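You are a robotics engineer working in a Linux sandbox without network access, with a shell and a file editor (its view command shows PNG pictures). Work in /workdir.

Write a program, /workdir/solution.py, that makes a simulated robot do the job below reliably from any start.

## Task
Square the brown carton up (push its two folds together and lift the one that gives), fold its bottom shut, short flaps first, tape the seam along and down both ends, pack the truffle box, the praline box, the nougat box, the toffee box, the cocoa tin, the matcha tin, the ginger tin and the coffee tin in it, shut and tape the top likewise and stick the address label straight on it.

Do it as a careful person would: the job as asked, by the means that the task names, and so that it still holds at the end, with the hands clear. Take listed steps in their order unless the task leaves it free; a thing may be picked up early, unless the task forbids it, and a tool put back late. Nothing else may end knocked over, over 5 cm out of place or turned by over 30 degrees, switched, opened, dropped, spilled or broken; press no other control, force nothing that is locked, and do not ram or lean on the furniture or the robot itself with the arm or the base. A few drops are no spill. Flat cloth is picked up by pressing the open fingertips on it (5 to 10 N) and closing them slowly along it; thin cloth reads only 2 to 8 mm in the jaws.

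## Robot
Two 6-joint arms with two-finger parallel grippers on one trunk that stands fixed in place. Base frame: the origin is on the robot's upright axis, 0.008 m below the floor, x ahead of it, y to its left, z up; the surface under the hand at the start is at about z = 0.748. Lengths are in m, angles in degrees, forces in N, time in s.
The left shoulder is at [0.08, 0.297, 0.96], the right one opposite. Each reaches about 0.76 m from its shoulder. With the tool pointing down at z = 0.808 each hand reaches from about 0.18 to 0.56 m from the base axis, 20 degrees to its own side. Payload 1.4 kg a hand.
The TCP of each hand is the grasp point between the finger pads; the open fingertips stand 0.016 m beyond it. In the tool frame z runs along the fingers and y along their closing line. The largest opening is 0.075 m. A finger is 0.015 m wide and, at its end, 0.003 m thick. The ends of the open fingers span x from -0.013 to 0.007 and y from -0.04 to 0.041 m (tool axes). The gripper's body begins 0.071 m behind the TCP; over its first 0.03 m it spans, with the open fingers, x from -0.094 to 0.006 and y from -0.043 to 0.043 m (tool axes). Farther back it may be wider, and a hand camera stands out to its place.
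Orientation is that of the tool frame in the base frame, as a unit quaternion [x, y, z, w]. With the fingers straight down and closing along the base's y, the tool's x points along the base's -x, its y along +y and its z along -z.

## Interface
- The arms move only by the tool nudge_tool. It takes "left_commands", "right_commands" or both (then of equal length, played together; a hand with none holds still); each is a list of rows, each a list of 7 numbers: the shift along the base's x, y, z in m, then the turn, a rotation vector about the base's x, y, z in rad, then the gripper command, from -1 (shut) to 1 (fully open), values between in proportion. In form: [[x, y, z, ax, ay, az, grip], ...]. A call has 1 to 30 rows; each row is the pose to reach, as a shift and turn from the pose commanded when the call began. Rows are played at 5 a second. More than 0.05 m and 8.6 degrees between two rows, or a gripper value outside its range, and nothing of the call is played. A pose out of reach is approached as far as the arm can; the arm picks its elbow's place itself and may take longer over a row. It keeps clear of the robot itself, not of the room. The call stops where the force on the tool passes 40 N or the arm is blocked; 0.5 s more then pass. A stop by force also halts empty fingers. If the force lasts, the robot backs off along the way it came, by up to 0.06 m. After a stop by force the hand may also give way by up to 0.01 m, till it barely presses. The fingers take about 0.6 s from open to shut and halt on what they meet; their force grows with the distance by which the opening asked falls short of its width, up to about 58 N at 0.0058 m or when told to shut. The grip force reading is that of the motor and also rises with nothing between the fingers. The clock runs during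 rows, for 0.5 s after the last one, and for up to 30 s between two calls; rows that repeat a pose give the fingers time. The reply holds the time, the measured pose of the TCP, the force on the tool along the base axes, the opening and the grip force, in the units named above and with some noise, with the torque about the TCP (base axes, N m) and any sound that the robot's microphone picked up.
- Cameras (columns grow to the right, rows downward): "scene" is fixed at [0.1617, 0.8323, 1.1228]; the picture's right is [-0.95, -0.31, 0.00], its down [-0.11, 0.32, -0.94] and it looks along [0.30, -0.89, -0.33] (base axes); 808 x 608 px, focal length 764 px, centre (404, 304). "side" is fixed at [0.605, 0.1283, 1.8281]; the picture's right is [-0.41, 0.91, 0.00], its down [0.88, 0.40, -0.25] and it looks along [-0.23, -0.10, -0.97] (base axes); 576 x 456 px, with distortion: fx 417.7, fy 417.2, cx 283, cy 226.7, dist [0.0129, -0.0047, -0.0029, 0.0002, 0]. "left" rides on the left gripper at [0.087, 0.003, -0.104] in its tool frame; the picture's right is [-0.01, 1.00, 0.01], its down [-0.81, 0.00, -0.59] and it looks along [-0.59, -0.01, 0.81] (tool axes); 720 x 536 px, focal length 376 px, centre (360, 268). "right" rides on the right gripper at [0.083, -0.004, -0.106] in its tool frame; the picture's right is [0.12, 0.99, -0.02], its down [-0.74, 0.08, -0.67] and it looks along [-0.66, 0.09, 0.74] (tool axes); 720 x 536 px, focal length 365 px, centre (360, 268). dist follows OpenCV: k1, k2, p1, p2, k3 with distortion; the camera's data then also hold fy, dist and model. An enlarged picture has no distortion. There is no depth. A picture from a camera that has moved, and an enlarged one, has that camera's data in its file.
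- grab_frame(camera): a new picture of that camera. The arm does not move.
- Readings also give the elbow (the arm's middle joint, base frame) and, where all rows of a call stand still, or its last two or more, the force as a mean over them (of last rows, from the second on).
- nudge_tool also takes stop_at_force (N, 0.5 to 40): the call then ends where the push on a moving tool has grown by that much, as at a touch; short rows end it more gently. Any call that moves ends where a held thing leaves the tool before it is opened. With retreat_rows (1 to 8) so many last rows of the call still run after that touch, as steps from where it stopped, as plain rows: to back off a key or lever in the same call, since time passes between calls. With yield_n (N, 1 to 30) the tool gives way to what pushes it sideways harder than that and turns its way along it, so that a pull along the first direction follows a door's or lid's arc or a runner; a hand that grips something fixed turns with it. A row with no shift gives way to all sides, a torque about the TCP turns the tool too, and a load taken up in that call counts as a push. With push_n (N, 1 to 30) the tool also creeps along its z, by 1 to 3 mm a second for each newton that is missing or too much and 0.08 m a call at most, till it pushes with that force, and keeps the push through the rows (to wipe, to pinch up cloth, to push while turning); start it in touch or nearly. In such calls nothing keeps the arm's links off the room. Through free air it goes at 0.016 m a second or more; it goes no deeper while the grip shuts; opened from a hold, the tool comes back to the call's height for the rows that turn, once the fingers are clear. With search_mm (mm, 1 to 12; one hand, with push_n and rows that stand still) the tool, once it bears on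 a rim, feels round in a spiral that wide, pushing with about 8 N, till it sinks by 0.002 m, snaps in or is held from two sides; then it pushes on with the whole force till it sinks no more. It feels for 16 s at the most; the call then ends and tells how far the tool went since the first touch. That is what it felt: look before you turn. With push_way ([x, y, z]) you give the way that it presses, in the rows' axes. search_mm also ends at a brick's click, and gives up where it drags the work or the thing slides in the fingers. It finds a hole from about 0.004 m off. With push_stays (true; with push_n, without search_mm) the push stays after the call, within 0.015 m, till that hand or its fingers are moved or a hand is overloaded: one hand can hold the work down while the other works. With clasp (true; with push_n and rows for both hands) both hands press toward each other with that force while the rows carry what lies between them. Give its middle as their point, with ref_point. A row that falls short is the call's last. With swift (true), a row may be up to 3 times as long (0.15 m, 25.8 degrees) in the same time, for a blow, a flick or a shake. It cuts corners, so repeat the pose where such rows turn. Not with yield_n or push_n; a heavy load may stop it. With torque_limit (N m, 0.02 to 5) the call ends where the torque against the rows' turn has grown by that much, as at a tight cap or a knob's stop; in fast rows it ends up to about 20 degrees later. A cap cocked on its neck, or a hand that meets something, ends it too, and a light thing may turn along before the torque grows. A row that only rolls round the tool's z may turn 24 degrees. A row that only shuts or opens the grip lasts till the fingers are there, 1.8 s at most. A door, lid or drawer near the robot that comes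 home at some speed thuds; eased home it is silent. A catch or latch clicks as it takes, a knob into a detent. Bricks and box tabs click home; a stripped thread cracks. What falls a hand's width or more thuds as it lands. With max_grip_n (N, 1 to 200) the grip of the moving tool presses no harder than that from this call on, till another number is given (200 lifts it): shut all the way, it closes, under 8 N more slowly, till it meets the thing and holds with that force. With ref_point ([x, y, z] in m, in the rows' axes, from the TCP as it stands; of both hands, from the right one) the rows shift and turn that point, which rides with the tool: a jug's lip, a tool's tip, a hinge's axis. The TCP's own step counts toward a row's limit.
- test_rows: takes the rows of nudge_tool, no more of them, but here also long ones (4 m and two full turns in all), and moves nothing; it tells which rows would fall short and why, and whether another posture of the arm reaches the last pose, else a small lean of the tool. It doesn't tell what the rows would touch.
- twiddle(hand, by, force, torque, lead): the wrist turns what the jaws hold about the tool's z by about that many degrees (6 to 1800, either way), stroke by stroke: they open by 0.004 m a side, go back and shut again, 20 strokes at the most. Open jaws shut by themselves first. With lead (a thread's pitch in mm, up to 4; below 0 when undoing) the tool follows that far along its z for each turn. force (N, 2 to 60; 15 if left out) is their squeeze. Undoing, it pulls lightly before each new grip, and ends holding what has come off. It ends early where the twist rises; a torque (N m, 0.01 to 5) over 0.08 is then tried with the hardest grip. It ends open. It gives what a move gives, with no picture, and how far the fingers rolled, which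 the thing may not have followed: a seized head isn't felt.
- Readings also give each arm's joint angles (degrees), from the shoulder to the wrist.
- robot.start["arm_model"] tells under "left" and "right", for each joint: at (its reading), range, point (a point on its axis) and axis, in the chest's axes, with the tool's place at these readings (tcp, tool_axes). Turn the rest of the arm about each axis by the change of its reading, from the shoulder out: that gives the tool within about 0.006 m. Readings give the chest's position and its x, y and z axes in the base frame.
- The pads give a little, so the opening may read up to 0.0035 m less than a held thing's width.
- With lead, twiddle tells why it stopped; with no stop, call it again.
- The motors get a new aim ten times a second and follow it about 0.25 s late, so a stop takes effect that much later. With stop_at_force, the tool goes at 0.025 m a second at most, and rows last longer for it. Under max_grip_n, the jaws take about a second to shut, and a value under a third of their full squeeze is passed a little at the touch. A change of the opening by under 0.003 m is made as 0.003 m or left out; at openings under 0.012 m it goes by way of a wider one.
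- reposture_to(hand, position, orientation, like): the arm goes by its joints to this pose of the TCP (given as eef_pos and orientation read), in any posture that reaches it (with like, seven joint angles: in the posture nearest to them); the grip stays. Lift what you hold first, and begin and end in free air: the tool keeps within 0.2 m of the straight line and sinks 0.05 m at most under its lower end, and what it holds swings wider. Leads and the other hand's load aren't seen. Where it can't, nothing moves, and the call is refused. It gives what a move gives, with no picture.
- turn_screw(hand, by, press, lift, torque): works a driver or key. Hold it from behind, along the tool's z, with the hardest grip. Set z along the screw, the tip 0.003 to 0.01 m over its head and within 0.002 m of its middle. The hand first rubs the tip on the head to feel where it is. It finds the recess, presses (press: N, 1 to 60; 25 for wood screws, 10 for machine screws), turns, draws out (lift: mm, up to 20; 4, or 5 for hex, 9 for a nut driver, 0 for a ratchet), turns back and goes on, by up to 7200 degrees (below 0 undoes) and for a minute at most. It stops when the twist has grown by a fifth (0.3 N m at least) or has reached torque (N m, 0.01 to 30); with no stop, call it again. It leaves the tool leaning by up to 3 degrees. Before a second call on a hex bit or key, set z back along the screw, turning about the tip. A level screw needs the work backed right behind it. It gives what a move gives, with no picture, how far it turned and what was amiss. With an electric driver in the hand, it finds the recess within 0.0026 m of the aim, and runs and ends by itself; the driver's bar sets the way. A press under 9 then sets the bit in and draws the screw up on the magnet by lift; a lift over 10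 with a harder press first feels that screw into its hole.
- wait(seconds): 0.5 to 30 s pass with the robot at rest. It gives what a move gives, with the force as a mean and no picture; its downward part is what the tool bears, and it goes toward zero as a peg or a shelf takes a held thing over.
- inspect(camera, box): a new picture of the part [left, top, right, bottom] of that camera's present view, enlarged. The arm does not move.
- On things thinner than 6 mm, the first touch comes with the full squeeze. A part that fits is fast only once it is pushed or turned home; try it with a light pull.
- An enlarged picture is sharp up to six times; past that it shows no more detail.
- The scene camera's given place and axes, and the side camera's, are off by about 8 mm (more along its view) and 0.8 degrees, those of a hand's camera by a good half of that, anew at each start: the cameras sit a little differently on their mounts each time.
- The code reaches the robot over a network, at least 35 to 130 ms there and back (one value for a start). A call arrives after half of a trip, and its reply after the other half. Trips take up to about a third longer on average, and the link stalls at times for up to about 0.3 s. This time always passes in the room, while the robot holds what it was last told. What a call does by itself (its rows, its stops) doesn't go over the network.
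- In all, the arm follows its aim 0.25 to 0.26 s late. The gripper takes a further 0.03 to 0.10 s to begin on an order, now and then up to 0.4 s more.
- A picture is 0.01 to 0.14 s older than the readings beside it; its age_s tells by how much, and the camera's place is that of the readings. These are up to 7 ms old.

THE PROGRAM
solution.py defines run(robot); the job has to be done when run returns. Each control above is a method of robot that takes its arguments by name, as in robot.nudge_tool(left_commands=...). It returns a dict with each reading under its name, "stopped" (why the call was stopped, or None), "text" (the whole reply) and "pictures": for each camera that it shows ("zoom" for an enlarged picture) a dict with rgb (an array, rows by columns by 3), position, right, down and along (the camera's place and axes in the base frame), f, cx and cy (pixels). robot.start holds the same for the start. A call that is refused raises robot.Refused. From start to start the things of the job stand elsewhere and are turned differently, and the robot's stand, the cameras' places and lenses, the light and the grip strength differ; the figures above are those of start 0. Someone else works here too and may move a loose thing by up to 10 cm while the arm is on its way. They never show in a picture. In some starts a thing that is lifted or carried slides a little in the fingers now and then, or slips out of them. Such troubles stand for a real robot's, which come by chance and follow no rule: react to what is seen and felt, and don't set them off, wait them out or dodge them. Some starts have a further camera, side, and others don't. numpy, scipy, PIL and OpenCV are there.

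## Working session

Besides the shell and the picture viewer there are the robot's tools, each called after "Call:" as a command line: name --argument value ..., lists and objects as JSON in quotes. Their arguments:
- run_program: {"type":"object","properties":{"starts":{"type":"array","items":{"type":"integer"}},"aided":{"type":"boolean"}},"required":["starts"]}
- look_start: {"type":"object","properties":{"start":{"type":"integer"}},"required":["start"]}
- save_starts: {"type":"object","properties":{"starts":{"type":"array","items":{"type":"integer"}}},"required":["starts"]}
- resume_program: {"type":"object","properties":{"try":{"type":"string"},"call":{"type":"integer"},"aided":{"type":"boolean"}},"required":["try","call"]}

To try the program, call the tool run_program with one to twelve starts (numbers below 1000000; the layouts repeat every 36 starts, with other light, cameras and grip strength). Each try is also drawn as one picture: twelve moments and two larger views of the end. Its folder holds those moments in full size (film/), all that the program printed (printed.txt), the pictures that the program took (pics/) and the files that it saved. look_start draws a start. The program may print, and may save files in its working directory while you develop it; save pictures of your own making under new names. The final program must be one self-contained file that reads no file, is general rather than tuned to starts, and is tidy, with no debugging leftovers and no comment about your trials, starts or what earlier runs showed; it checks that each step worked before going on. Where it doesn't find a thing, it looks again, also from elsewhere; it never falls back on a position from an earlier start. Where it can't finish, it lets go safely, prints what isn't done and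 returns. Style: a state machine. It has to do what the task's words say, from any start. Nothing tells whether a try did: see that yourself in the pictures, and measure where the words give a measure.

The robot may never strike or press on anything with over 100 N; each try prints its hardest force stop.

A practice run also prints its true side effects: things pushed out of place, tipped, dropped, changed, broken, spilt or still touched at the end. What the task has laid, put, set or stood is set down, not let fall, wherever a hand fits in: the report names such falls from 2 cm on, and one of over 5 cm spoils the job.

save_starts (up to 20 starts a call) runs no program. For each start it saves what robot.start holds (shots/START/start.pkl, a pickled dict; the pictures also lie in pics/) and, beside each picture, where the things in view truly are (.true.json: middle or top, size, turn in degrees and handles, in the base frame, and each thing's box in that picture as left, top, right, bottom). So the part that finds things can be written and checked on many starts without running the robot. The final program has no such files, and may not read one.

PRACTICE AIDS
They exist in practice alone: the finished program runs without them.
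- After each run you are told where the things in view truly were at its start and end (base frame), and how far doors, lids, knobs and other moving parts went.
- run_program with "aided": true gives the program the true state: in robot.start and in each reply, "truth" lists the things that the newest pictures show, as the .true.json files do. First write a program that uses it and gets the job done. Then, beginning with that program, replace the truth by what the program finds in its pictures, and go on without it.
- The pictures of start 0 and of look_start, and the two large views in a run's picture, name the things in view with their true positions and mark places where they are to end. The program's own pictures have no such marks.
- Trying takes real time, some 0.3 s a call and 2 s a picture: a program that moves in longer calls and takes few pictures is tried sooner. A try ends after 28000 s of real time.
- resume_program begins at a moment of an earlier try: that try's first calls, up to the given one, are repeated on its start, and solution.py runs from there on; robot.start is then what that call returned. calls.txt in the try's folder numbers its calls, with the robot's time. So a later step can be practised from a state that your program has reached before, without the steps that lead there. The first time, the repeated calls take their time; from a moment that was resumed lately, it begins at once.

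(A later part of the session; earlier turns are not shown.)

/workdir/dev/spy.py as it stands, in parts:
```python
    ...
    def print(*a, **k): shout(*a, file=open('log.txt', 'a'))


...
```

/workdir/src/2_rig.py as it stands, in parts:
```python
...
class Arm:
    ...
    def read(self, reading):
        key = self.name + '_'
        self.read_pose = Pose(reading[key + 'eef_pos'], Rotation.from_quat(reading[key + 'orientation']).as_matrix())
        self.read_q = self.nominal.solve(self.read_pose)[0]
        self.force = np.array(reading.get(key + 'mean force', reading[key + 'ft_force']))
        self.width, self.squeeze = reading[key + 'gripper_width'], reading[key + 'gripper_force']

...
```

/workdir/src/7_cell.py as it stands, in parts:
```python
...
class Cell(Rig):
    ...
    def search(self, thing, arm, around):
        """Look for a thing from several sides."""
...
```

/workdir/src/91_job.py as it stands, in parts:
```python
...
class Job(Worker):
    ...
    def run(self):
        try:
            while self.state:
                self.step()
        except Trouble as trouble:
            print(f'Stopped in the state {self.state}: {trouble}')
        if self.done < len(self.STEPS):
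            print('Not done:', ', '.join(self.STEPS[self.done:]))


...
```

Call:
run_program --starts '[0,2,4,7,10,15]' --aided true

```text
start 0: the program ran to its end; ended at 1653 s after 970 calls; force stops 0; side effects: none; picture: runs/073_start0/film.png
truly, at the start (base frame, m): brown carton middle [0.387, 0.045, 0.749], turned -89.0 degrees; truffle box middle [0.423, 0.257, 0.766], turned -152.0 degrees; brown carton inside top [0.343, 0.044, 0.831], turned -89.0 degrees; praline box middle [0.328, 0.382, 0.766], turned 79.0 degrees; nougat box middle [0.602, 0.26, 0.766], turned 83.0 degrees; toffee box middle [0.51, 0.197, 0.766], turned -107.0 degrees; cocoa tin middle [0.322, 0.272, 0.766], turned 84.0 degrees; matcha tin middle [0.476, 0.336, 0.766], turned -6.0 degrees; ginger tin middle [0.392, 0.38, 0.766], turned 173.0 degrees; coffee tin middle [0.311, 0.206, 0.766], turned 79.0 degrees; address label middle [0.366, -0.559, 0.823], turned -68.0 degrees; brown carton back bottom flap middle [0.3, -0.117, 0.759], turned to 0.0 degrees (shut 90.0, open 0.0); brown carton front bottom flap middle [0.296, 0.043, 0.749], turned to 0.0 degrees (shut 90.0, open 0.0); brown carton left bottom flap middle [0.299, 0.078, 0.756], turned to 0.0 degrees (shut 90.0, open 0.0); brown carton back wall middle [0.391, -0.115, 0.759], turned to 178.0 degrees (shut 90.0, open 0.0); brown carton left wall middle [0.387, 0.08, 0.756], turned to 2.0 degrees (shut 90.0, open 0.0)
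truly, at the end (base frame, m): brown carton middle [0.386, -0.137, 0.8], turned 128.0 degrees; truffle box middle [0.478, -0.029, 0.771], turned -141.0 degrees; brown carton inside top [0.45, -0.086, 0.756], turned 128.0 degrees; praline box middle [0.386, -0.093, 0.772], turned -136.0 degrees; nougat box middle [0.508, -0.068, 0.772], turned 39.0 degrees; toffee box middle [0.422, -0.127, 0.771], turned 44.0 degrees; cocoa tin middle [0.43, -0.064, 0.772], turned -148.0 degrees; matcha tin middle [0.406, -0.1, 0.808], turned -95.0 degrees; ginger tin middle [0.462, -0.101, 0.772], turned 112.0 degrees; coffee tin middle [0.475, -0.072, 0.808], turned 9.0 degrees; address label middle [0.416, -0.107, 0.853], turned 35.0 degrees; red tape gun middle [0.39, -0.366, 0.777], turned -10.0 degrees; label feeder middle [0.396, -0.546, 0.785], turned -68.0 degrees; brown carton front top flap middle [0.418, -0.112, 0.851], turned to 90.2 degrees (shut 90.0, open 0.0); brown carton left top flap middle [0.494, -0.144, 0.847], turned to 90.0 degrees (shut 90.0, open 0.0); brown carton left wall middle [0.521, -0.175, 0.8], turned to 87.6 degrees (shut 90.0, open 0.0)
truly, parts that move: brown carton back bottom flap turns from 90 (shut) to 0 (open) degrees: 0 at the start, -18 to 90.3 on the way, 90 at the end; brown carton front bottom flap turns from 90 (shut) to 0 (open) degrees: 0 at the start, -2 to 90.3 on the way, 90 at the end; brown carton left bottom flap turns from 90 (shut) to 0 (open) degrees: 0 at the start, -0.6 to 157.2 on the way, 89.7 at the end; brown carton back wall turns from 90 (shut) to 0 (open) degrees: 178 at the start, 86.3 to 178 on the way, 92.4 at the end; brown carton left wall turns from 90 (shut) to 0 (open) degrees: 2 at the start, 2 to 134.9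 on the way, 87.6 at the end; brown carton back top flap turns from 90 (shut) to 0 (open) degrees: 0 at the start, -14.6 to 90.3 on the way, 90.2 at the end; brown carton right wall turns from 90 (shut) to 0 (open) degrees: 2 at the start, 2 to 126.7 on the way, 87.6 at the end; brown carton right bottom flap turns from 90 (shut) to 0 (open) degrees: -0 at the start, -0.3 to 155.3 on the way, 89.7 at the end
done 8 {('square', 0): 1, ('stand', 0): 1, ('pack', 3): 1} 970

start 2: the program ran to its end; ended at 1101 s after 641 calls; force stops 0; side effects: none; picture: runs/073_start2/film.png
truly, at the start (base frame, m): brown carton middle [0.457, 0.132, 0.733], turned -83.0 degrees; truffle box middle [0.674, 0.479, 0.749], turned -23.0 degrees; brown carton inside top [0.413, 0.126, 0.814], turned -83.0 degrees; praline box middle [0.463, 0.288, 0.749], turned -113.0 degrees; nougat box middle [0.532, 0.505, 0.749], turned -26.0 degrees; toffee box middle [0.516, 0.361, 0.749], turned 90.0 degrees; cocoa tin middle [0.671, 0.202, 0.749], turned 92.0 degrees; matcha tin middle [0.431, 0.429, 0.749], turned -12.0 degrees; ginger tin middle [0.613, 0.378, 0.749], turned 166.0 degrees; coffee tin middle [0.773, 0.273, 0.749], turned 63.0 degrees; address label middle [0.428, -0.443, 0.806], turned -114.0 degrees; brown carton back bottom flap middle [0.387, -0.038, 0.742], turned to 0.0 degrees (shut 90.0, open 0.0); brown carton front bottom flap middle [0.367, 0.12, 0.733], turned to 0.0 degrees (shut 90.0, open 0.0); brown carton left bottom flap middle [0.366, 0.156, 0.739], turned to 0.0 degrees (shut 90.0, open 0.0); brown carton back wall middle [0.478, -0.026, 0.742], turned to 178.0 degrees (shut 90.0, open 0.0); brown carton left wall middle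 [0.453, 0.167, 0.739], turned to 2.0 degrees (shut 90.0, open 0.0)
truly, at the end (base frame, m): brown carton middle [0.507, 0.032, 0.783], turned -123.0 degrees; truffle box middle [0.412, 0.129, 0.756], turned -35.0 degrees; brown carton inside top [0.439, 0.077, 0.739], turned -123.0 degrees; praline box middle [0.497, 0.068, 0.755], turned 148.0 degrees; nougat box middle [0.377, 0.086, 0.755], turned 147.0 degrees; toffee box middle [0.471, 0.025, 0.755], turned -33.0 degrees; cocoa tin middle [0.465, 0.056, 0.791], turned -113.0 degrees; matcha tin middle [0.421, 0.054, 0.755], turned -136.0 degrees; ginger tin middle [0.455, 0.103, 0.756], turned -140.0 degrees; coffee tin middle [0.405, 0.097, 0.791], turned -112.0 degrees; address label middle [0.428, -0.443, 0.806], turned -114.0 degrees; brown carton right top flap middle [0.373, -0.024, 0.871], turned to 0.4 degrees (shut 90.0, open 0.0); brown carton back top flap middle [0.365, 0.117, 0.875], turned to -3.4 degrees (shut 90.0, open 0.0); brown carton right wall middle [0.373, -0.024, 0.783], turned to 87.6 degrees (shut 90.0, open 0.0); brown carton front top flap middle [0.507, 0.032, 0.875], turned to 0.8 degrees (shut 90.0, open 0.0); brown carton left top flap middle [0.501, 0.172, 0.871], turned to -0.7 degrees (shut 90.0, open 0.0)
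truly, parts that move: brown carton back bottom flap turns from 90 (shut) to 0 (open) degrees: 0 at the start, -12.6 to 90.3 on the way, 90.1 at the end; brown carton front bottom flap turns from 90 (shut) to 0 (open) degrees: 0 at the start, -1.5 to 90.2 on the way, 90.1 at the end; brown carton left bottom flap turns from 90 (shut) to 0 (open) degrees: 0 at the start, -0.5 to 159.9 on the way, 89.8 at the end; brown carton back wall turns from 90 (shut) to 0 (open) degrees: 178 at the start, 85.6 to 178 on the way, 92.4 at the end; brown carton left wall turns from 90 (shut) to 0 (open) degrees: 2 at the start, 2 to 135 on the way, 87.6 at the end; brown carton back top flap turns from 90 (shut) to 0 (open) degrees: 0 at the start, -16.2 to 0.6 on the way, -3.4 at the end; brown carton right bottom flap turns from 90 (shut) to 0 (open) degrees: -0 at the start, -0.1 to 158.3 on the way, 89.8 at the end; brown carton right wall turns from 90 (shut) to 0 (open) degrees: 2 at the start, 2 to 131.2 on the way, 87.6 at the end
done 4 {('pack', 3): 1} 641

start 4: the program ran to its end; ended at 333 s after 208 calls; force stops 0; side effects: none; picture: runs/073_start4/film.png
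truly, at the start (base frame, m): brown carton middle [0.301, 0.094, 0.746], turned -84.0 degrees; truffle box middle [0.481, 0.352, 0.762], turned -178.0 degrees; brown carton inside top [0.256, 0.089, 0.828], turned -84.0 degrees; praline box middle [0.505, 0.199, 0.762], turned -62.0 degrees; nougat box middle [0.338, 0.275, 0.762], turned -19.0 degrees; toffee box middle [0.587, 0.025, 0.762], turned 1.0 degrees; cocoa tin middle [0.219, 0.486, 0.763], turned -165.0 degrees; matcha tin middle [0.244, 0.326, 0.763], turned 145.0 degrees; ginger tin middle [0.319, 0.452, 0.763], turned -37.0 degrees; coffee tin middle [0.584, 0.222, 0.763], turned 26.0 degrees; address label middle [0.561, -0.49, 0.819], turned -95.0 degrees; brown carton back wall middle [0.318, -0.065, 0.756], turned to 178.0 degrees (shut 90.0, open 0.0); brown carton back bottom flap middle [0.227, -0.075, 0.756], turned to 0.0 degrees (shut 90.0, open 0.0); brown carton right wall middle [0.322, -0.1, 0.749], turned to 2.0 degrees (shut 90.0, open 0.0); brown carton right bottom flap middle [0.235, -0.109, 0.749], turned to -0.0 degrees (shut 90.0, open 0.0); brown carton front bottom flap middle [0.21, 0.084, 0.746], turned to 0.0 degrees (shut 90.0, open 0.0)
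truly, at the end (base frame, m): brown carton middle [0.298, 0.111, 0.746], turned -84.0 degrees; truffle box middle [0.481, 0.352, 0.762], turned -178.0 degrees; brown carton inside top [0.254, 0.106, 0.828], turned -84.0 degrees; praline box middle [0.39, 0.514, 0.762], turned -90.0 degrees; nougat box middle [0.315, 0.529, 0.762], turned -90.0 degrees; toffee box middle [0.587, 0.025, 0.762], turned 1.0 degrees; cocoa tin middle [0.219, 0.486, 0.763], turned -165.0 degrees; matcha tin middle [0.244, 0.326, 0.763], turned 145.0 degrees; coffee tin middle [0.584, 0.222, 0.763], turned 26.0 degrees; address label middle [0.561, -0.49, 0.819], turned -95.0 degrees; brown carton right wall middle [0.314, -0.025, 0.825], turned to 75.6 degrees (shut 90.0, open 0.0); brown carton back bottom flap middle [0.212, 0.061, 0.905], turned to 0.2 degrees (shut 90.0, open 0.0); brown carton back wall middle [0.303, 0.072, 0.905], turned to 104.4 degrees (shut 90.0, open 0.0); brown carton left bottom flap middle [0.201, 0.197, 0.826], turned to 1.4 degrees (shut 90.0, open 0.0); brown carton right bottom flap middle [0.227, -0.035, 0.825], turned to 0.0 degrees (shut 90.0, open 0.0); brown carton right top flap middle [0.4, -0.015, 0.825], turned to 0.0 degrees (shut 90.0, open 0.0)
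truly, parts that move: brown carton back wall turns from 90 (shut) to 0 (open) degrees: 178 at the start, 104.3 to 178 on the way, 104.4 at the end; brown carton back bottom flap turns from 90 (shut) to 0 (open) degrees: 0 at the start, 0 to 0.2 on the way, 0.2 at the end; brown carton right wall turns from 90 (shut) to 0 (open) degrees: 2 at the start, 2 to 128.2 on the way, 75.6 at the end; brown carton right bottom flap turns from 90 (shut) to 0 (open) degrees: -0 at the start, -0 to -0 on the way, 0 at the end; brown carton front bottom flap turns from 90 (shut) to 0 (open) degrees: 0 at the start, 0 to 0 on the way, 0 at the end; brown carton right top flap turns from 90 (shut) to 0 (open) degrees: -0 at the start, -0 to -0 on the way, 0 at the end; brown carton back top flap turns from 90 (shut) to 0 (open) degrees: 0 at the start, 0 to 0.3 on the way, 0.3 at the end; brown carton left top flap turns from 90 (shut) to 0 (open) degrees: 0 at the start, 0 to 0.1 on the way, 0.1 at the end
done 0 {('prepare', 0): 1, ('square', 0): 1, ('stand', 0): 3} 208

start 7: the program ran to its end; ended at 1085 s after 649 calls; force stops 0; side effects: order nougat broken; picture: runs/073_start7/film.png
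truly, at the start (base frame, m): brown carton middle [0.381, -0.001, 0.742], turned -94.0 degrees; truffle box middle [0.674, 0.153, 0.758], turned 167.0 degrees; brown carton inside top [0.336, 0.002, 0.824], turned -94.0 degrees; praline box middle [0.503, 0.156, 0.758], turned -96.0 degrees; nougat box middle [0.436, 0.255, 0.758], turned -73.0 degrees; toffee box middle [0.352, 0.26, 0.758], turned 101.0 degrees; cocoa tin middle [0.524, 0.266, 0.759], turned -10.0 degrees; matcha tin middle [0.577, 0.128, 0.759], turned -74.0 degrees; ginger tin middle [0.581, 0.327, 0.759], turned -170.0 degrees; coffee tin middle [0.663, 0.321, 0.759], turned 106.0 degrees; address label middle [0.433, -0.543, 0.815], turned -126.0 degrees; brown carton front bottom flap middle [0.29, 0.005, 0.742], turned to 0.0 degrees (shut 90.0, open 0.0); brown carton left bottom flap middle [0.296, 0.04, 0.749], turned to 0.0 degrees (shut 90.0, open 0.0); brown carton back bottom flap middle [0.278, -0.154, 0.752], turned to 0.0 degrees (shut 90.0, open 0.0); brown carton left wall middle [0.383, 0.034, 0.749], turned to 2.0 degrees (shut 90.0, open 0.0); brown carton back wall middle [0.369, -0.161, 0.752], turned to 178.0 degrees (shut 90.0, open 0.0)
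truly, at the end (base frame, m): brown carton middle [0.452, -0.058, 0.793], turned -129.0 degrees; truffle box middle [0.445, -0.022, 0.764], turned 142.0 degrees; brown carton inside top [0.389, -0.007, 0.748], turned -129.0 degrees; praline box middle [0.414, -0.062, 0.765], turned 140.0 degrees; nougat box middle [0.364, -0.017, 0.764], turned 136.0 degrees; toffee box middle [0.357, 0.044, 0.764], turned 141.0 degrees; cocoa tin middle [0.524, 0.266, 0.759], turned -10.0 degrees; matcha tin middle [0.369, 0.375, 0.759], turned -53.0 degrees; ginger tin middle [0.455, 0.451, 0.759], turned -171.0 degrees; coffee tin middle [0.484, 0.349, 0.759], turned 106.0 degrees; address label middle [0.433, -0.543, 0.815], turned -126.0 degrees; brown carton right top flap middle [0.313, -0.101, 0.88], turned to -1.2 degrees (shut 90.0, open 0.0); brown carton back top flap middle [0.32, 0.041, 0.884], turned to -1.7 degrees (shut 90.0, open 0.0); brown carton left top flap middle [0.461, 0.082, 0.88], turned to -0.7 degrees (shut 90.0, open 0.0); brown carton front top flap middle [0.452, -0.058, 0.884], turned to 1.0 degrees (shut 90.0, open 0.0); brown carton right wall middle [0.313, -0.1, 0.793], turned to 87.6 degrees (shut 90.0, open 0.0)
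truly, parts that move: brown carton front bottom flap turns from 90 (shut) to 0 (open) degrees: 0 at the start, -0.4 to 90.3 on the way, 90.1 at the end; brown carton left bottom flap turns from 90 (shut) to 0 (open) degrees: 0 at the start, -0.1 to 161.1 on the way, 89.8 at the end; brown carton back bottom flap turns from 90 (shut) to 0 (open) degrees: 0 at the start, -17.6 to 90.3 on the way, 90.1 at the end; brown carton left wall turns from 90 (shut) to 0 (open) degrees: 2 at the start, 2 to 135 on the way, 87.6 at the end; brown carton back wall turns from 90 (shut) to 0 (open) degrees: 178 at the start, 85.7 to 178 on the way, 92.4 at the end; brown carton right bottom flap turns from 90 (shut) to 0 (open) degrees: -0 at the start, -0.1 to 157.6 on the way, 89.8 at the end; brown carton right wall turns from 90 (shut) to 0 (open) degrees: 2 at the start, 2 to 128.4 on the way, 87.6 at the end; brown carton back top flap turns from 90 (shut) to 0 (open) degrees: 0 at the start, -14.1 to 0.8 on the way, -1.7 at the end
done 3 {('pack', 3): 5} 649

start 10: the program ran to its end; ended at 655 s after 410 calls; force stops 0; side effects: none; picture: runs/073_start10/film.png
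truly, at the start (base frame, m): brown carton middle [0.46, 0.055, 0.749], turned -106.0 degrees; truffle box middle [0.579, 0.232, 0.765], turned -113.0 degrees; brown carton inside top [0.417, 0.067, 0.831], turned -106.0 degrees; praline box middle [0.667, 0.122, 0.765], turned 25.0 degrees; nougat box middle [0.604, 0.381, 0.765], turned 164.0 degrees; toffee box middle [0.453, 0.398, 0.765], turned -33.0 degrees; cocoa tin middle [0.467, 0.235, 0.766], turned 67.0 degrees; matcha tin middle [0.664, 0.214, 0.766], turned 126.0 degrees; ginger tin middle [0.639, -0.02, 0.766], turned 118.0 degrees; coffee tin middle [0.536, 0.469, 0.766], turned -29.0 degrees; address label middle [0.586, -0.502, 0.822], turned -94.0 degrees; brown carton back bottom flap middle [0.328, -0.073, 0.759], turned to 0.0 degrees (shut 90.0, open 0.0); brown carton back wall middle [0.415, -0.099, 0.759], turned to 178.0 degrees (shut 90.0, open 0.0); brown carton front bottom flap middle [0.373, 0.081, 0.749], turned to 0.0 degrees (shut 90.0, open 0.0); brown carton left bottom flap middle [0.386, 0.113, 0.756], turned to 0.0 degrees (shut 90.0, open 0.0); brown carton left wall middle [0.47, 0.089, 0.756], turned to 2.0 degrees (shut 90.0, open 0.0)
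truly, at the end (base frame, m): brown carton middle [0.491, -0.078, 0.879], turned 131.0 degrees; truffle box middle [0.579, 0.232, 0.765], turned -113.0 degrees; brown carton inside top [0.429, -0.131, 0.923], turned 131.0 degrees; praline box middle [0.667, 0.122, 0.765], turned 25.0 degrees; nougat box middle [0.604, 0.381, 0.765], turned 164.0 degrees; toffee box middle [0.453, 0.398, 0.765], turned -33.0 degrees; cocoa tin middle [0.372, 0.479, 0.766], turned 66.0 degrees; matcha tin middle [0.664, 0.214, 0.766], turned 126.0 degrees; ginger tin middle [0.373, 0.349, 0.766], turned 118.0 degrees; coffee tin middle [0.536, 0.469, 0.766], turned -29.0 degrees; address label middle [0.586, -0.502, 0.822], turned -94.0 degrees; brown carton right bottom flap middle [0.38, -0.074, 0.928], turned to 86.5 degrees (shut 90.0, open 0.0); brown carton right wall middle [0.353, -0.044, 0.879], turned to 90.1 degrees (shut 90.0, open 0.0); brown carton front bottom flap middle [0.473, -0.094, 0.962], turned to 36.5 degrees (shut 90.0, open 0.0); brown carton back bottom flap middle [0.39, -0.167, 0.958], turned to 44.9 degrees (shut 90.0, open 0.0); brown carton right top flap middle [0.353, -0.044, 0.791], turned to 0.2 degrees (shut 90.0, open 0.0)
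truly, parts that move: brown carton back bottom flap turns from 90 (shut) to 0 (open) degrees: 0 at the start, -14.2 to 88.7 on the way, 44.9 at the end; brown carton back wall turns from 90 (shut) to 0 (open) degrees: 178 at the start, 87.9 to 178 on the way, 89.1 at the end; brown carton front bottom flap turns from 90 (shut) to 0 (open) degrees: 0 at the start, -1.4 to 69.7 on the way, 36.5 at the end; brown carton left bottom flap turns from 90 (shut) to 0 (open) degrees: 0 at the start, -0.5 to 160.1 on the way, 91 at the end; brown carton left wall turns from 90 (shut) to 0 (open) degrees: 2 at the start, 2 to 135 on the way, 90.1 at the end; brown carton back top flap turns from 90 (shut) to 0 (open) degrees: 0 at the start, 0 to 0.2 on the way, 0.2 at the end; brown carton right bottom flap turns from 90 (shut) to 0 (open) degrees: -0 at the start, -0 to 154.6 on the way, 86.5 at the end; brown carton right wall turns from 90 (shut) to 0 (open) degrees: 2 at the start, 2 to 133.9 on the way, 90.1 at the end
done 2 {('square', 0): 1, ('tape', 2): 4} 410

start 15: the program ran to its end; ended at 720 s after 434 calls; force stops 0; side effects: none; picture: runs/073_start15/film.png
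truly, at the start (base frame, m): brown carton middle [0.489, 0.029, 0.735], turned -80.0 degrees; truffle box middle [0.711, 0.058, 0.752], turned 112.0 degrees; brown carton inside top [0.445, 0.021, 0.817], turned -80.0 degrees; praline box middle [0.601, 0.381, 0.752], turned 154.0 degrees; nougat box middle [0.51, 0.219, 0.752], turned -12.0 degrees; toffee box middle [0.386, 0.269, 0.752], turned -41.0 degrees; cocoa tin middle [0.695, 0.206, 0.752], turned -115.0 degrees; matcha tin middle [0.776, 0.199, 0.752], turned 170.0 degrees; ginger tin middle [0.421, 0.415, 0.752], turned -55.0 degrees; coffee tin middle [0.481, 0.341, 0.752], turned 147.0 degrees; address label middle [0.571, -0.491, 0.809], turned -83.0 degrees; brown carton front bottom flap middle [0.399, 0.013, 0.735], turned to 0.0 degrees (shut 90.0, open 0.0); brown carton left bottom flap middle [0.397, 0.048, 0.742], turned to 0.0 degrees (shut 90.0, open 0.0); brown carton back bottom flap middle [0.428, -0.144, 0.745], turned to 0.0 degrees (shut 90.0, open 0.0); brown carton right bottom flap middle [0.438, -0.178, 0.738], turned to -0.0 degrees (shut 90.0, open 0.0); brown carton left wall middle [0.483, 0.064, 0.742], turned to 2.0 degrees (shut 90.0, open 0.0)
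truly, at the end (base frame, m): brown carton middle [0.393, -0.184, 0.865], turned -50.0 degrees; truffle box middle [0.711, 0.058, 0.752], turned 112.0 degrees; brown carton inside top [0.456, -0.132, 0.91], turned -50.0 degrees; praline box middle [0.601, 0.381, 0.752], turned 154.0 degrees; nougat box middle [0.357, 0.483, 0.752], turned -91.0 degrees; toffee box middle [0.383, 0.265, 0.752], turned -42.0 degrees; cocoa tin middle [0.695, 0.206, 0.752], turned -115.0 degrees; matcha tin middle [0.776, 0.199, 0.752], turned 170.0 degrees; ginger tin middle [0.421, 0.415, 0.752], turned -55.0 degrees; coffee tin middle [0.481, 0.341, 0.752], turned 147.0 degrees; address label middle [0.583, -0.434, 0.809], turned -26.0 degrees; brown carton front bottom flap middle [0.424, -0.158, 0.916], turned to 90.2 degrees (shut 90.0, open 0.0); brown carton right bottom flap middle [0.508, -0.192, 0.911], turned to 90.9 degrees (shut 90.0, open 0.0); brown carton back bottom flap middle [0.491, -0.11, 0.916], turned to 89.6 degrees (shut 90.0, open 0.0); brown carton left bottom flap middle [0.408, -0.077, 0.912], turned to 89.9 degrees (shut 90.0, open 0.0); brown carton right wall middle [0.533, -0.224, 0.865], turned to 87.6 degrees (shut 90.0, open 0.0)
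truly, parts that move: brown carton front bottom flap turns from 90 (shut) to 0 (open) degrees: 0 at the start, -0.2 to 90.3 on the way, 90.2 at the end; brown carton left bottom flap turns from 90 (shut) to 0 (open) degrees: 0 at the start, 0 to 158.4 on the way, 89.9 at the end; brown carton back bottom flap turns from 90 (shut) to 0 (open) degrees: 0 at the start, -16.6 to 89.7 on the way, 89.6 at the end; brown carton right bottom flap turns from 90 (shut) to 0 (open) degrees: -0 at the start, -0.3 to 161.1 on the way, 90.9 at the end; brown carton left wall turns from 90 (shut) to 0 (open) degrees: 2 at the start, 2 to 124.4 on the way, 87.6 at the end; brown carton back wall turns from 90 (shut) to 0 (open) degrees: 178 at the start, 85.5 to 178 on the way, 92.4 at the end; brown carton right wall turns from 90 (shut) to 0 (open) degrees: 2 at the start, 2 to 135 on the way, 87.6 at the end; brown carton left top flap turns from 90 (shut) to 0 (open) degrees: 0 at the start, -0.6 to 1.5 on the way, -0.6 at the end
done 2 {('tape', 2): 5} 434
```

```bash
cd /workdir; cat > dev/lg.sh <<'EOF'
#!/bin/sh
# lg.sh run [starts]: anomalies in the logs
r=$1; shift
for d in $(if [ $# -gt 0 ]; then for s in $@; do echo /workdir/runs/${r}_start$s; done; else ls -d /workdir/runs/${r}_start*; fi); do echo "--- ${d##*/}"; python3 - $d/log.txt <<'PY'
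import sys,re
L=open(sys.argv[1]).read().split('\n')
for i,l in enumerate(L):
    if not l or l.startswith(('=','gauge','  places','Not done')) or re.search(r"None \[('heard: (snap|rip)',? ?)+\]",l): continue
    m=re.search(r' off \((-?\d+),(-?\d+)\) (-?\d+)',l)
    if m and max(abs(int(k)) for k in m.groups())<8: continue
    m=re.search(r'see (\S+) \((-?\d+),(-?\d+),\d+\) y(-?\d+) .. c(\d+).*T\((-?\d+),(-?\d+),\d+\) y(-?\d+) t-?\d+ c(\d+)',l)
    if m:
        s,x,y,a,c,X,Y,A,C=map(float,m.groups())
        if max(abs(x-X),abs(y-Y))<7 and abs(a-A)<3 and abs(c-C)<5: continue
    n='' if l[0]==' ' else next((re.search(r'#\d+',k).group()+' ' for k in L[i:] if k.startswith('=')),'')
    print(n+l.strip().replace('; the commanded pose is now the measured one','')[:170])
PY
done
EOF
chmod +x dev/lg.sh; dev/lg.sh 073
```

```text
--- 073_start0
#89 square: the folds did not give
#129 stand: the coffee tin was not where it had been
#195 see 0.61 (423,-113,131) y-46 UP c78 f1/1/-4/-0 | T(423,-112,131) y-45 t90 c72 f0/-0/-5/0
!! 277 fold.crease stopped in row 2 (right hand): the held thing left the tool ['stopped in row 2 (right hand): the held thing left the tool; the commanded pose is now th
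!! 293 fold.crease stopped in row 2 (right hand): the held thing left the tool ['stopped in row 2 (right hand): the held thing left the tool; the commanded pose is now th
#581 CONF 0.66 (381,28,54) y-131 UP c90 f-1/3/4/-6 | T(384,26,52) y-131 t90 c88 f-1/1/-0/-3
#593 pack: the carton has shifted
#689 see 0.47 (439,-84,53) y-53 UP c90 f1/1/-1/-2 | T(407,-77,52) y-53 t90 c88 f-1/1/-2/-3
#710 see 0.48 (468,-93,52) y-45 UP c90 f68/2/-2/-3 | T(456,-91,52) y-45 t90 c88 f70/1/-2/-3
!! 755 fold.crease stopped in row 1 (right hand): the held thing left the tool ['stopped in row 1 (right hand): the held thing left the tool; the commanded pose is now th
!! 771 fold.crease stopped in row 2 (right hand): the held thing left the tool ['stopped in row 2 (right hand): the held thing left the tool; the commanded pose is now th
--- 073_start10
#59 ginger tin off (4,-8) 0
#110 square: the folds did not give
#171 see 0.65 (434,-125,131) y-47 UP c94 f1/1/-1/-0 | T(425,-117,132) y-48 t90 c94 f0/0/-2/1
!! 223 fold.crease stopped in row 2 (right hand): the held thing left the tool ['stopped in row 2 (right hand): the held thing left the tool; the commanded pose is now th
!! 225 fold.crease stopped in row 4 (right hand): the held thing left the tool ['stopped in row 4 (right hand): the held thing left the tool; the commanded pose is now th
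!! 239 fold.crease stopped in row 2 (right hand): the held thing left the tool ['stopped in row 2 (right hand): the held thing left the tool; the commanded pose is now th
!! 240 fold.crease stopped in row 4 (right hand): the held thing left the tool ['stopped in row 4 (right hand): the held thing left the tool; the commanded pose is now th
#320 see 0.74 (434,-110,131) y-52 UP c89 f93/93/45/35 | T(438,-123,132) y-53 t90 c90 f91/87/45/33
!! 338 roll_tape.press_roller stopped in row 3 (left hand): the held thing left the tool ['stopped in row 3 (left hand): the held thing left the tool; the commanded pose 
#343 tape: the roller left its course
#371 see 0.66 (428,-126,131) y-48 UP c90 f93/93/45/38 | T(436,-102,132) y-49 t90 c90 f91/86/45/36
#384 tape: the hand does not get down to the tape gun
#384 see 0.65 (429,-127,131) y-48 UP c89 f93/93/45/39 | T(436,-102,132) y-49 t90 c90 f91/86/45/36
#397 tape: the hand does not get down to the tape gun
#397 see 0.65 (428,-126,131) y-48 UP c90 f93/93/45/39 | T(436,-102,132) y-49 t90 c90 f91/86/45/36
#410 tape: the hand does not get down to the tape gun
#410 see 0.62 (429,-126,131) y-48 UP c89 f93/93/45/39 | T(436,-102,132) y-49 t90 c90 f91/86/45/36
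--- 073_start15
!! 183 fold.crease stopped in row 4 (right hand): the held thing left the tool ['stopped in row 4 (right hand): the held thing left the tool; the commanded pose is now th
!! 184 fold.crease stopped in row 4 (right hand): the held thing left the tool ['stopped in row 4 (right hand): the held thing left the tool; the commanded pose is now th
!! 185 fold.crease stopped in row 3 (right hand): the held thing left the tool ['stopped in row 3 (right hand): the held thing left the tool; the commanded pose is now th
!! 199 fold.crease stopped in row 1 (right hand): the held thing left the tool ['stopped in row 1 (right hand): the held thing left the tool; the commanded pose is now th
!! 200 fold.crease stopped in row 3 (right hand): the held thing left the tool ['stopped in row 3 (right hand): the held thing left the tool; the commanded pose is now th
#262 see 0.65 (472,-127,130) y-48 UP c87 f94/93/46/33 | T(459,-144,131) y-47 t90 c88 f91/89/46/33
#318 tape: the roller does not get round the edge
#324 CONF 0.75 (491,-135,131) y-41 UP c88 f90/90/91/91 | T(487,-126,131) y-40 t90 c88 f91/90/90/90
#328 tape: the carton has shifted
#328 see 0.69 (492,-134,130) y-41 UP c87 f90/90/89/90 | T(487,-126,131) y-40 t90 c88 f91/90/90/90
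!! 350 see_carton.travel None ['heard: thud']
not found tape gun
not found tape gun
not found tape gun
#382 tape gun off (-195,-468) -62
#388 tape: the tape gun is not to be found
not found tape gun
not found tape gun
not found tape gun
#405 tape gun off (-195,-468) -62
#411 tape: the tape gun is not to be found
not found tape gun
not found tape gun
not found tape gun
#428 tape gun off (-195,-468) -62
#434 tape: the tape gun is not to be found
--- 073_start2
not found truffle box
#121 see 0.54 (441,-110,132) y-45 UP c79 f2/2/-1/-1 | T(442,-109,131) y-45 t90 c67 f0/-0/-0/0
!! 204 fold.crease stopped in row 2 (right hand): the held thing left the tool ['stopped in row 2 (right hand): the held thing left the tool; the commanded pose is now th
!! 205 fold.crease stopped in row 3 (right hand): the held thing left the tool ['stopped in row 3 (right hand): the held thing left the tool; the commanded pose is now th
#274 tape gun off (-11,-0) -1
#363 truffle box off (9,-4) -1
pack: the carton is not to be made out
Stopped in the state pack: the carton is not to be made out
--- 073_start4
!! 82 lift.back_off stopped in row 6 (right hand): the held thing left the tool ['stopped in row 6 (right hand): the held thing left the tool; the commanded pose is now t
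#89 prepare: the tape gun slipped from the jaws
#130 square: the folds did not give
#161 CONF 0.18 (313,72,75) y-83 LY c64 f-0/-3/1/-2 | T(306,68,76) y-82 t0 c64 f0/1/0/0
#168 stand: the carton has shifted
#189 CONF 0.22 (301,89,80) y-84 LY c74 f0/-3/1/-2 | T(303,86,81) y-83 t0 c74 f0/1/0/0
#196 stand: the carton has shifted
#201 CONF 0.21 (303,91,80) y-84 LY c76 f1/-3/1/-2 | T(303,89,81) y-83 t0 c75 f0/1/0/0
#208 stand: the carton has shifted
--- 073_start7
#139 see 0.62 (425,-116,131) y-46 UP c79 f1/1/-3/1 | T(424,-115,132) y-46 t90 c73 f0/-0/-5/0
!! 226 fold.crease stopped in row 2 (right hand): the held thing left the tool ['stopped in row 2 (right hand): the held thing left the tool; the commanded pose is now th
!! 227 fold.crease stopped in row 3 (right hand): the held thing left the tool ['stopped in row 3 (right hand): the held thing left the tool; the commanded pose is now th
!! 241 fold.crease stopped in row 1 (right hand): the held thing left the tool ['stopped in row 1 (right hand): the held thing left the tool; the commanded pose is now th
#526 CONF 0.51 (401,-6,54) y-131 UP c90 f2/-1/-3/2 | T(405,4,53) y-131 t90 c88 f-1/-1/-2/1
#540 pack: the carton has shifted
!! 563 pack.stow None ['heard: crack']
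#576 CONF 0.57 (382,-9,54) y-129 UP c90 f2/-1/-1/-1 | T(383,-6,53) y-129 t90 c88 f-1/-1/-2/1
#589 pack: the carton has shifted
#615 pack: something lies where the matcha tin is to go
#624 pack: the matcha tin has shifted
#649 pack: something lies where the matcha tin is to go
```

```bash
cd /workdir && ls src dev && wc -l src/* && ls runs | tail -12
```

```text
dev:
box.py
cal.pkl
cal0.pkl
cal6.pkl
core.py
crop.py
dr.sh
dry.py
e1.py
e10.py
e11.py
e12.py
e13.py
e14.py
e15.py
e16.py
e17.py
e18.py
e19.py
e2.py
e20.py
e21.py
e22.py
e23.py
e24.py
e25.py
e3.py
e4.py
e5.py
e6.py
e7.py
e8.py
e9.py
ed.py
fold.py
grid.py
gun.py
hull.py
lay.py
layouts.pkl
lg.sh
mk.sh
old
q
rig.py
see.py
spy.py
t1.py
t10.py
t11.py
t2.py
t3.py
t4.py
t5.py
t6.py
t7.py
t8.py
t9.py
tr.sh
u.py
v.sh
xlib.py

src:
1_core.py
2_rig.py
3_see.py
4_things.py
5_carton.py
6_plans.py
7_cell.py
8_moving.py
90_work.py
91_job.py
mk.sh
   309 src/1_core.py
   256 src/2_rig.py
   283 src/3_see.py
   160 src/4_things.py
    80 src/5_carton.py
   315 src/6_plans.py
   197 src/7_cell.py
   315 src/8_moving.py
   379 src/90_work.py
   225 src/91_job.py
     6 src/mk.sh
  2525 total
067_start1
068_start1
069_start1
070_start1
071_start1
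072_start1
073_start0
073_start10
073_start15
073_start2
073_start4
073_start7
```

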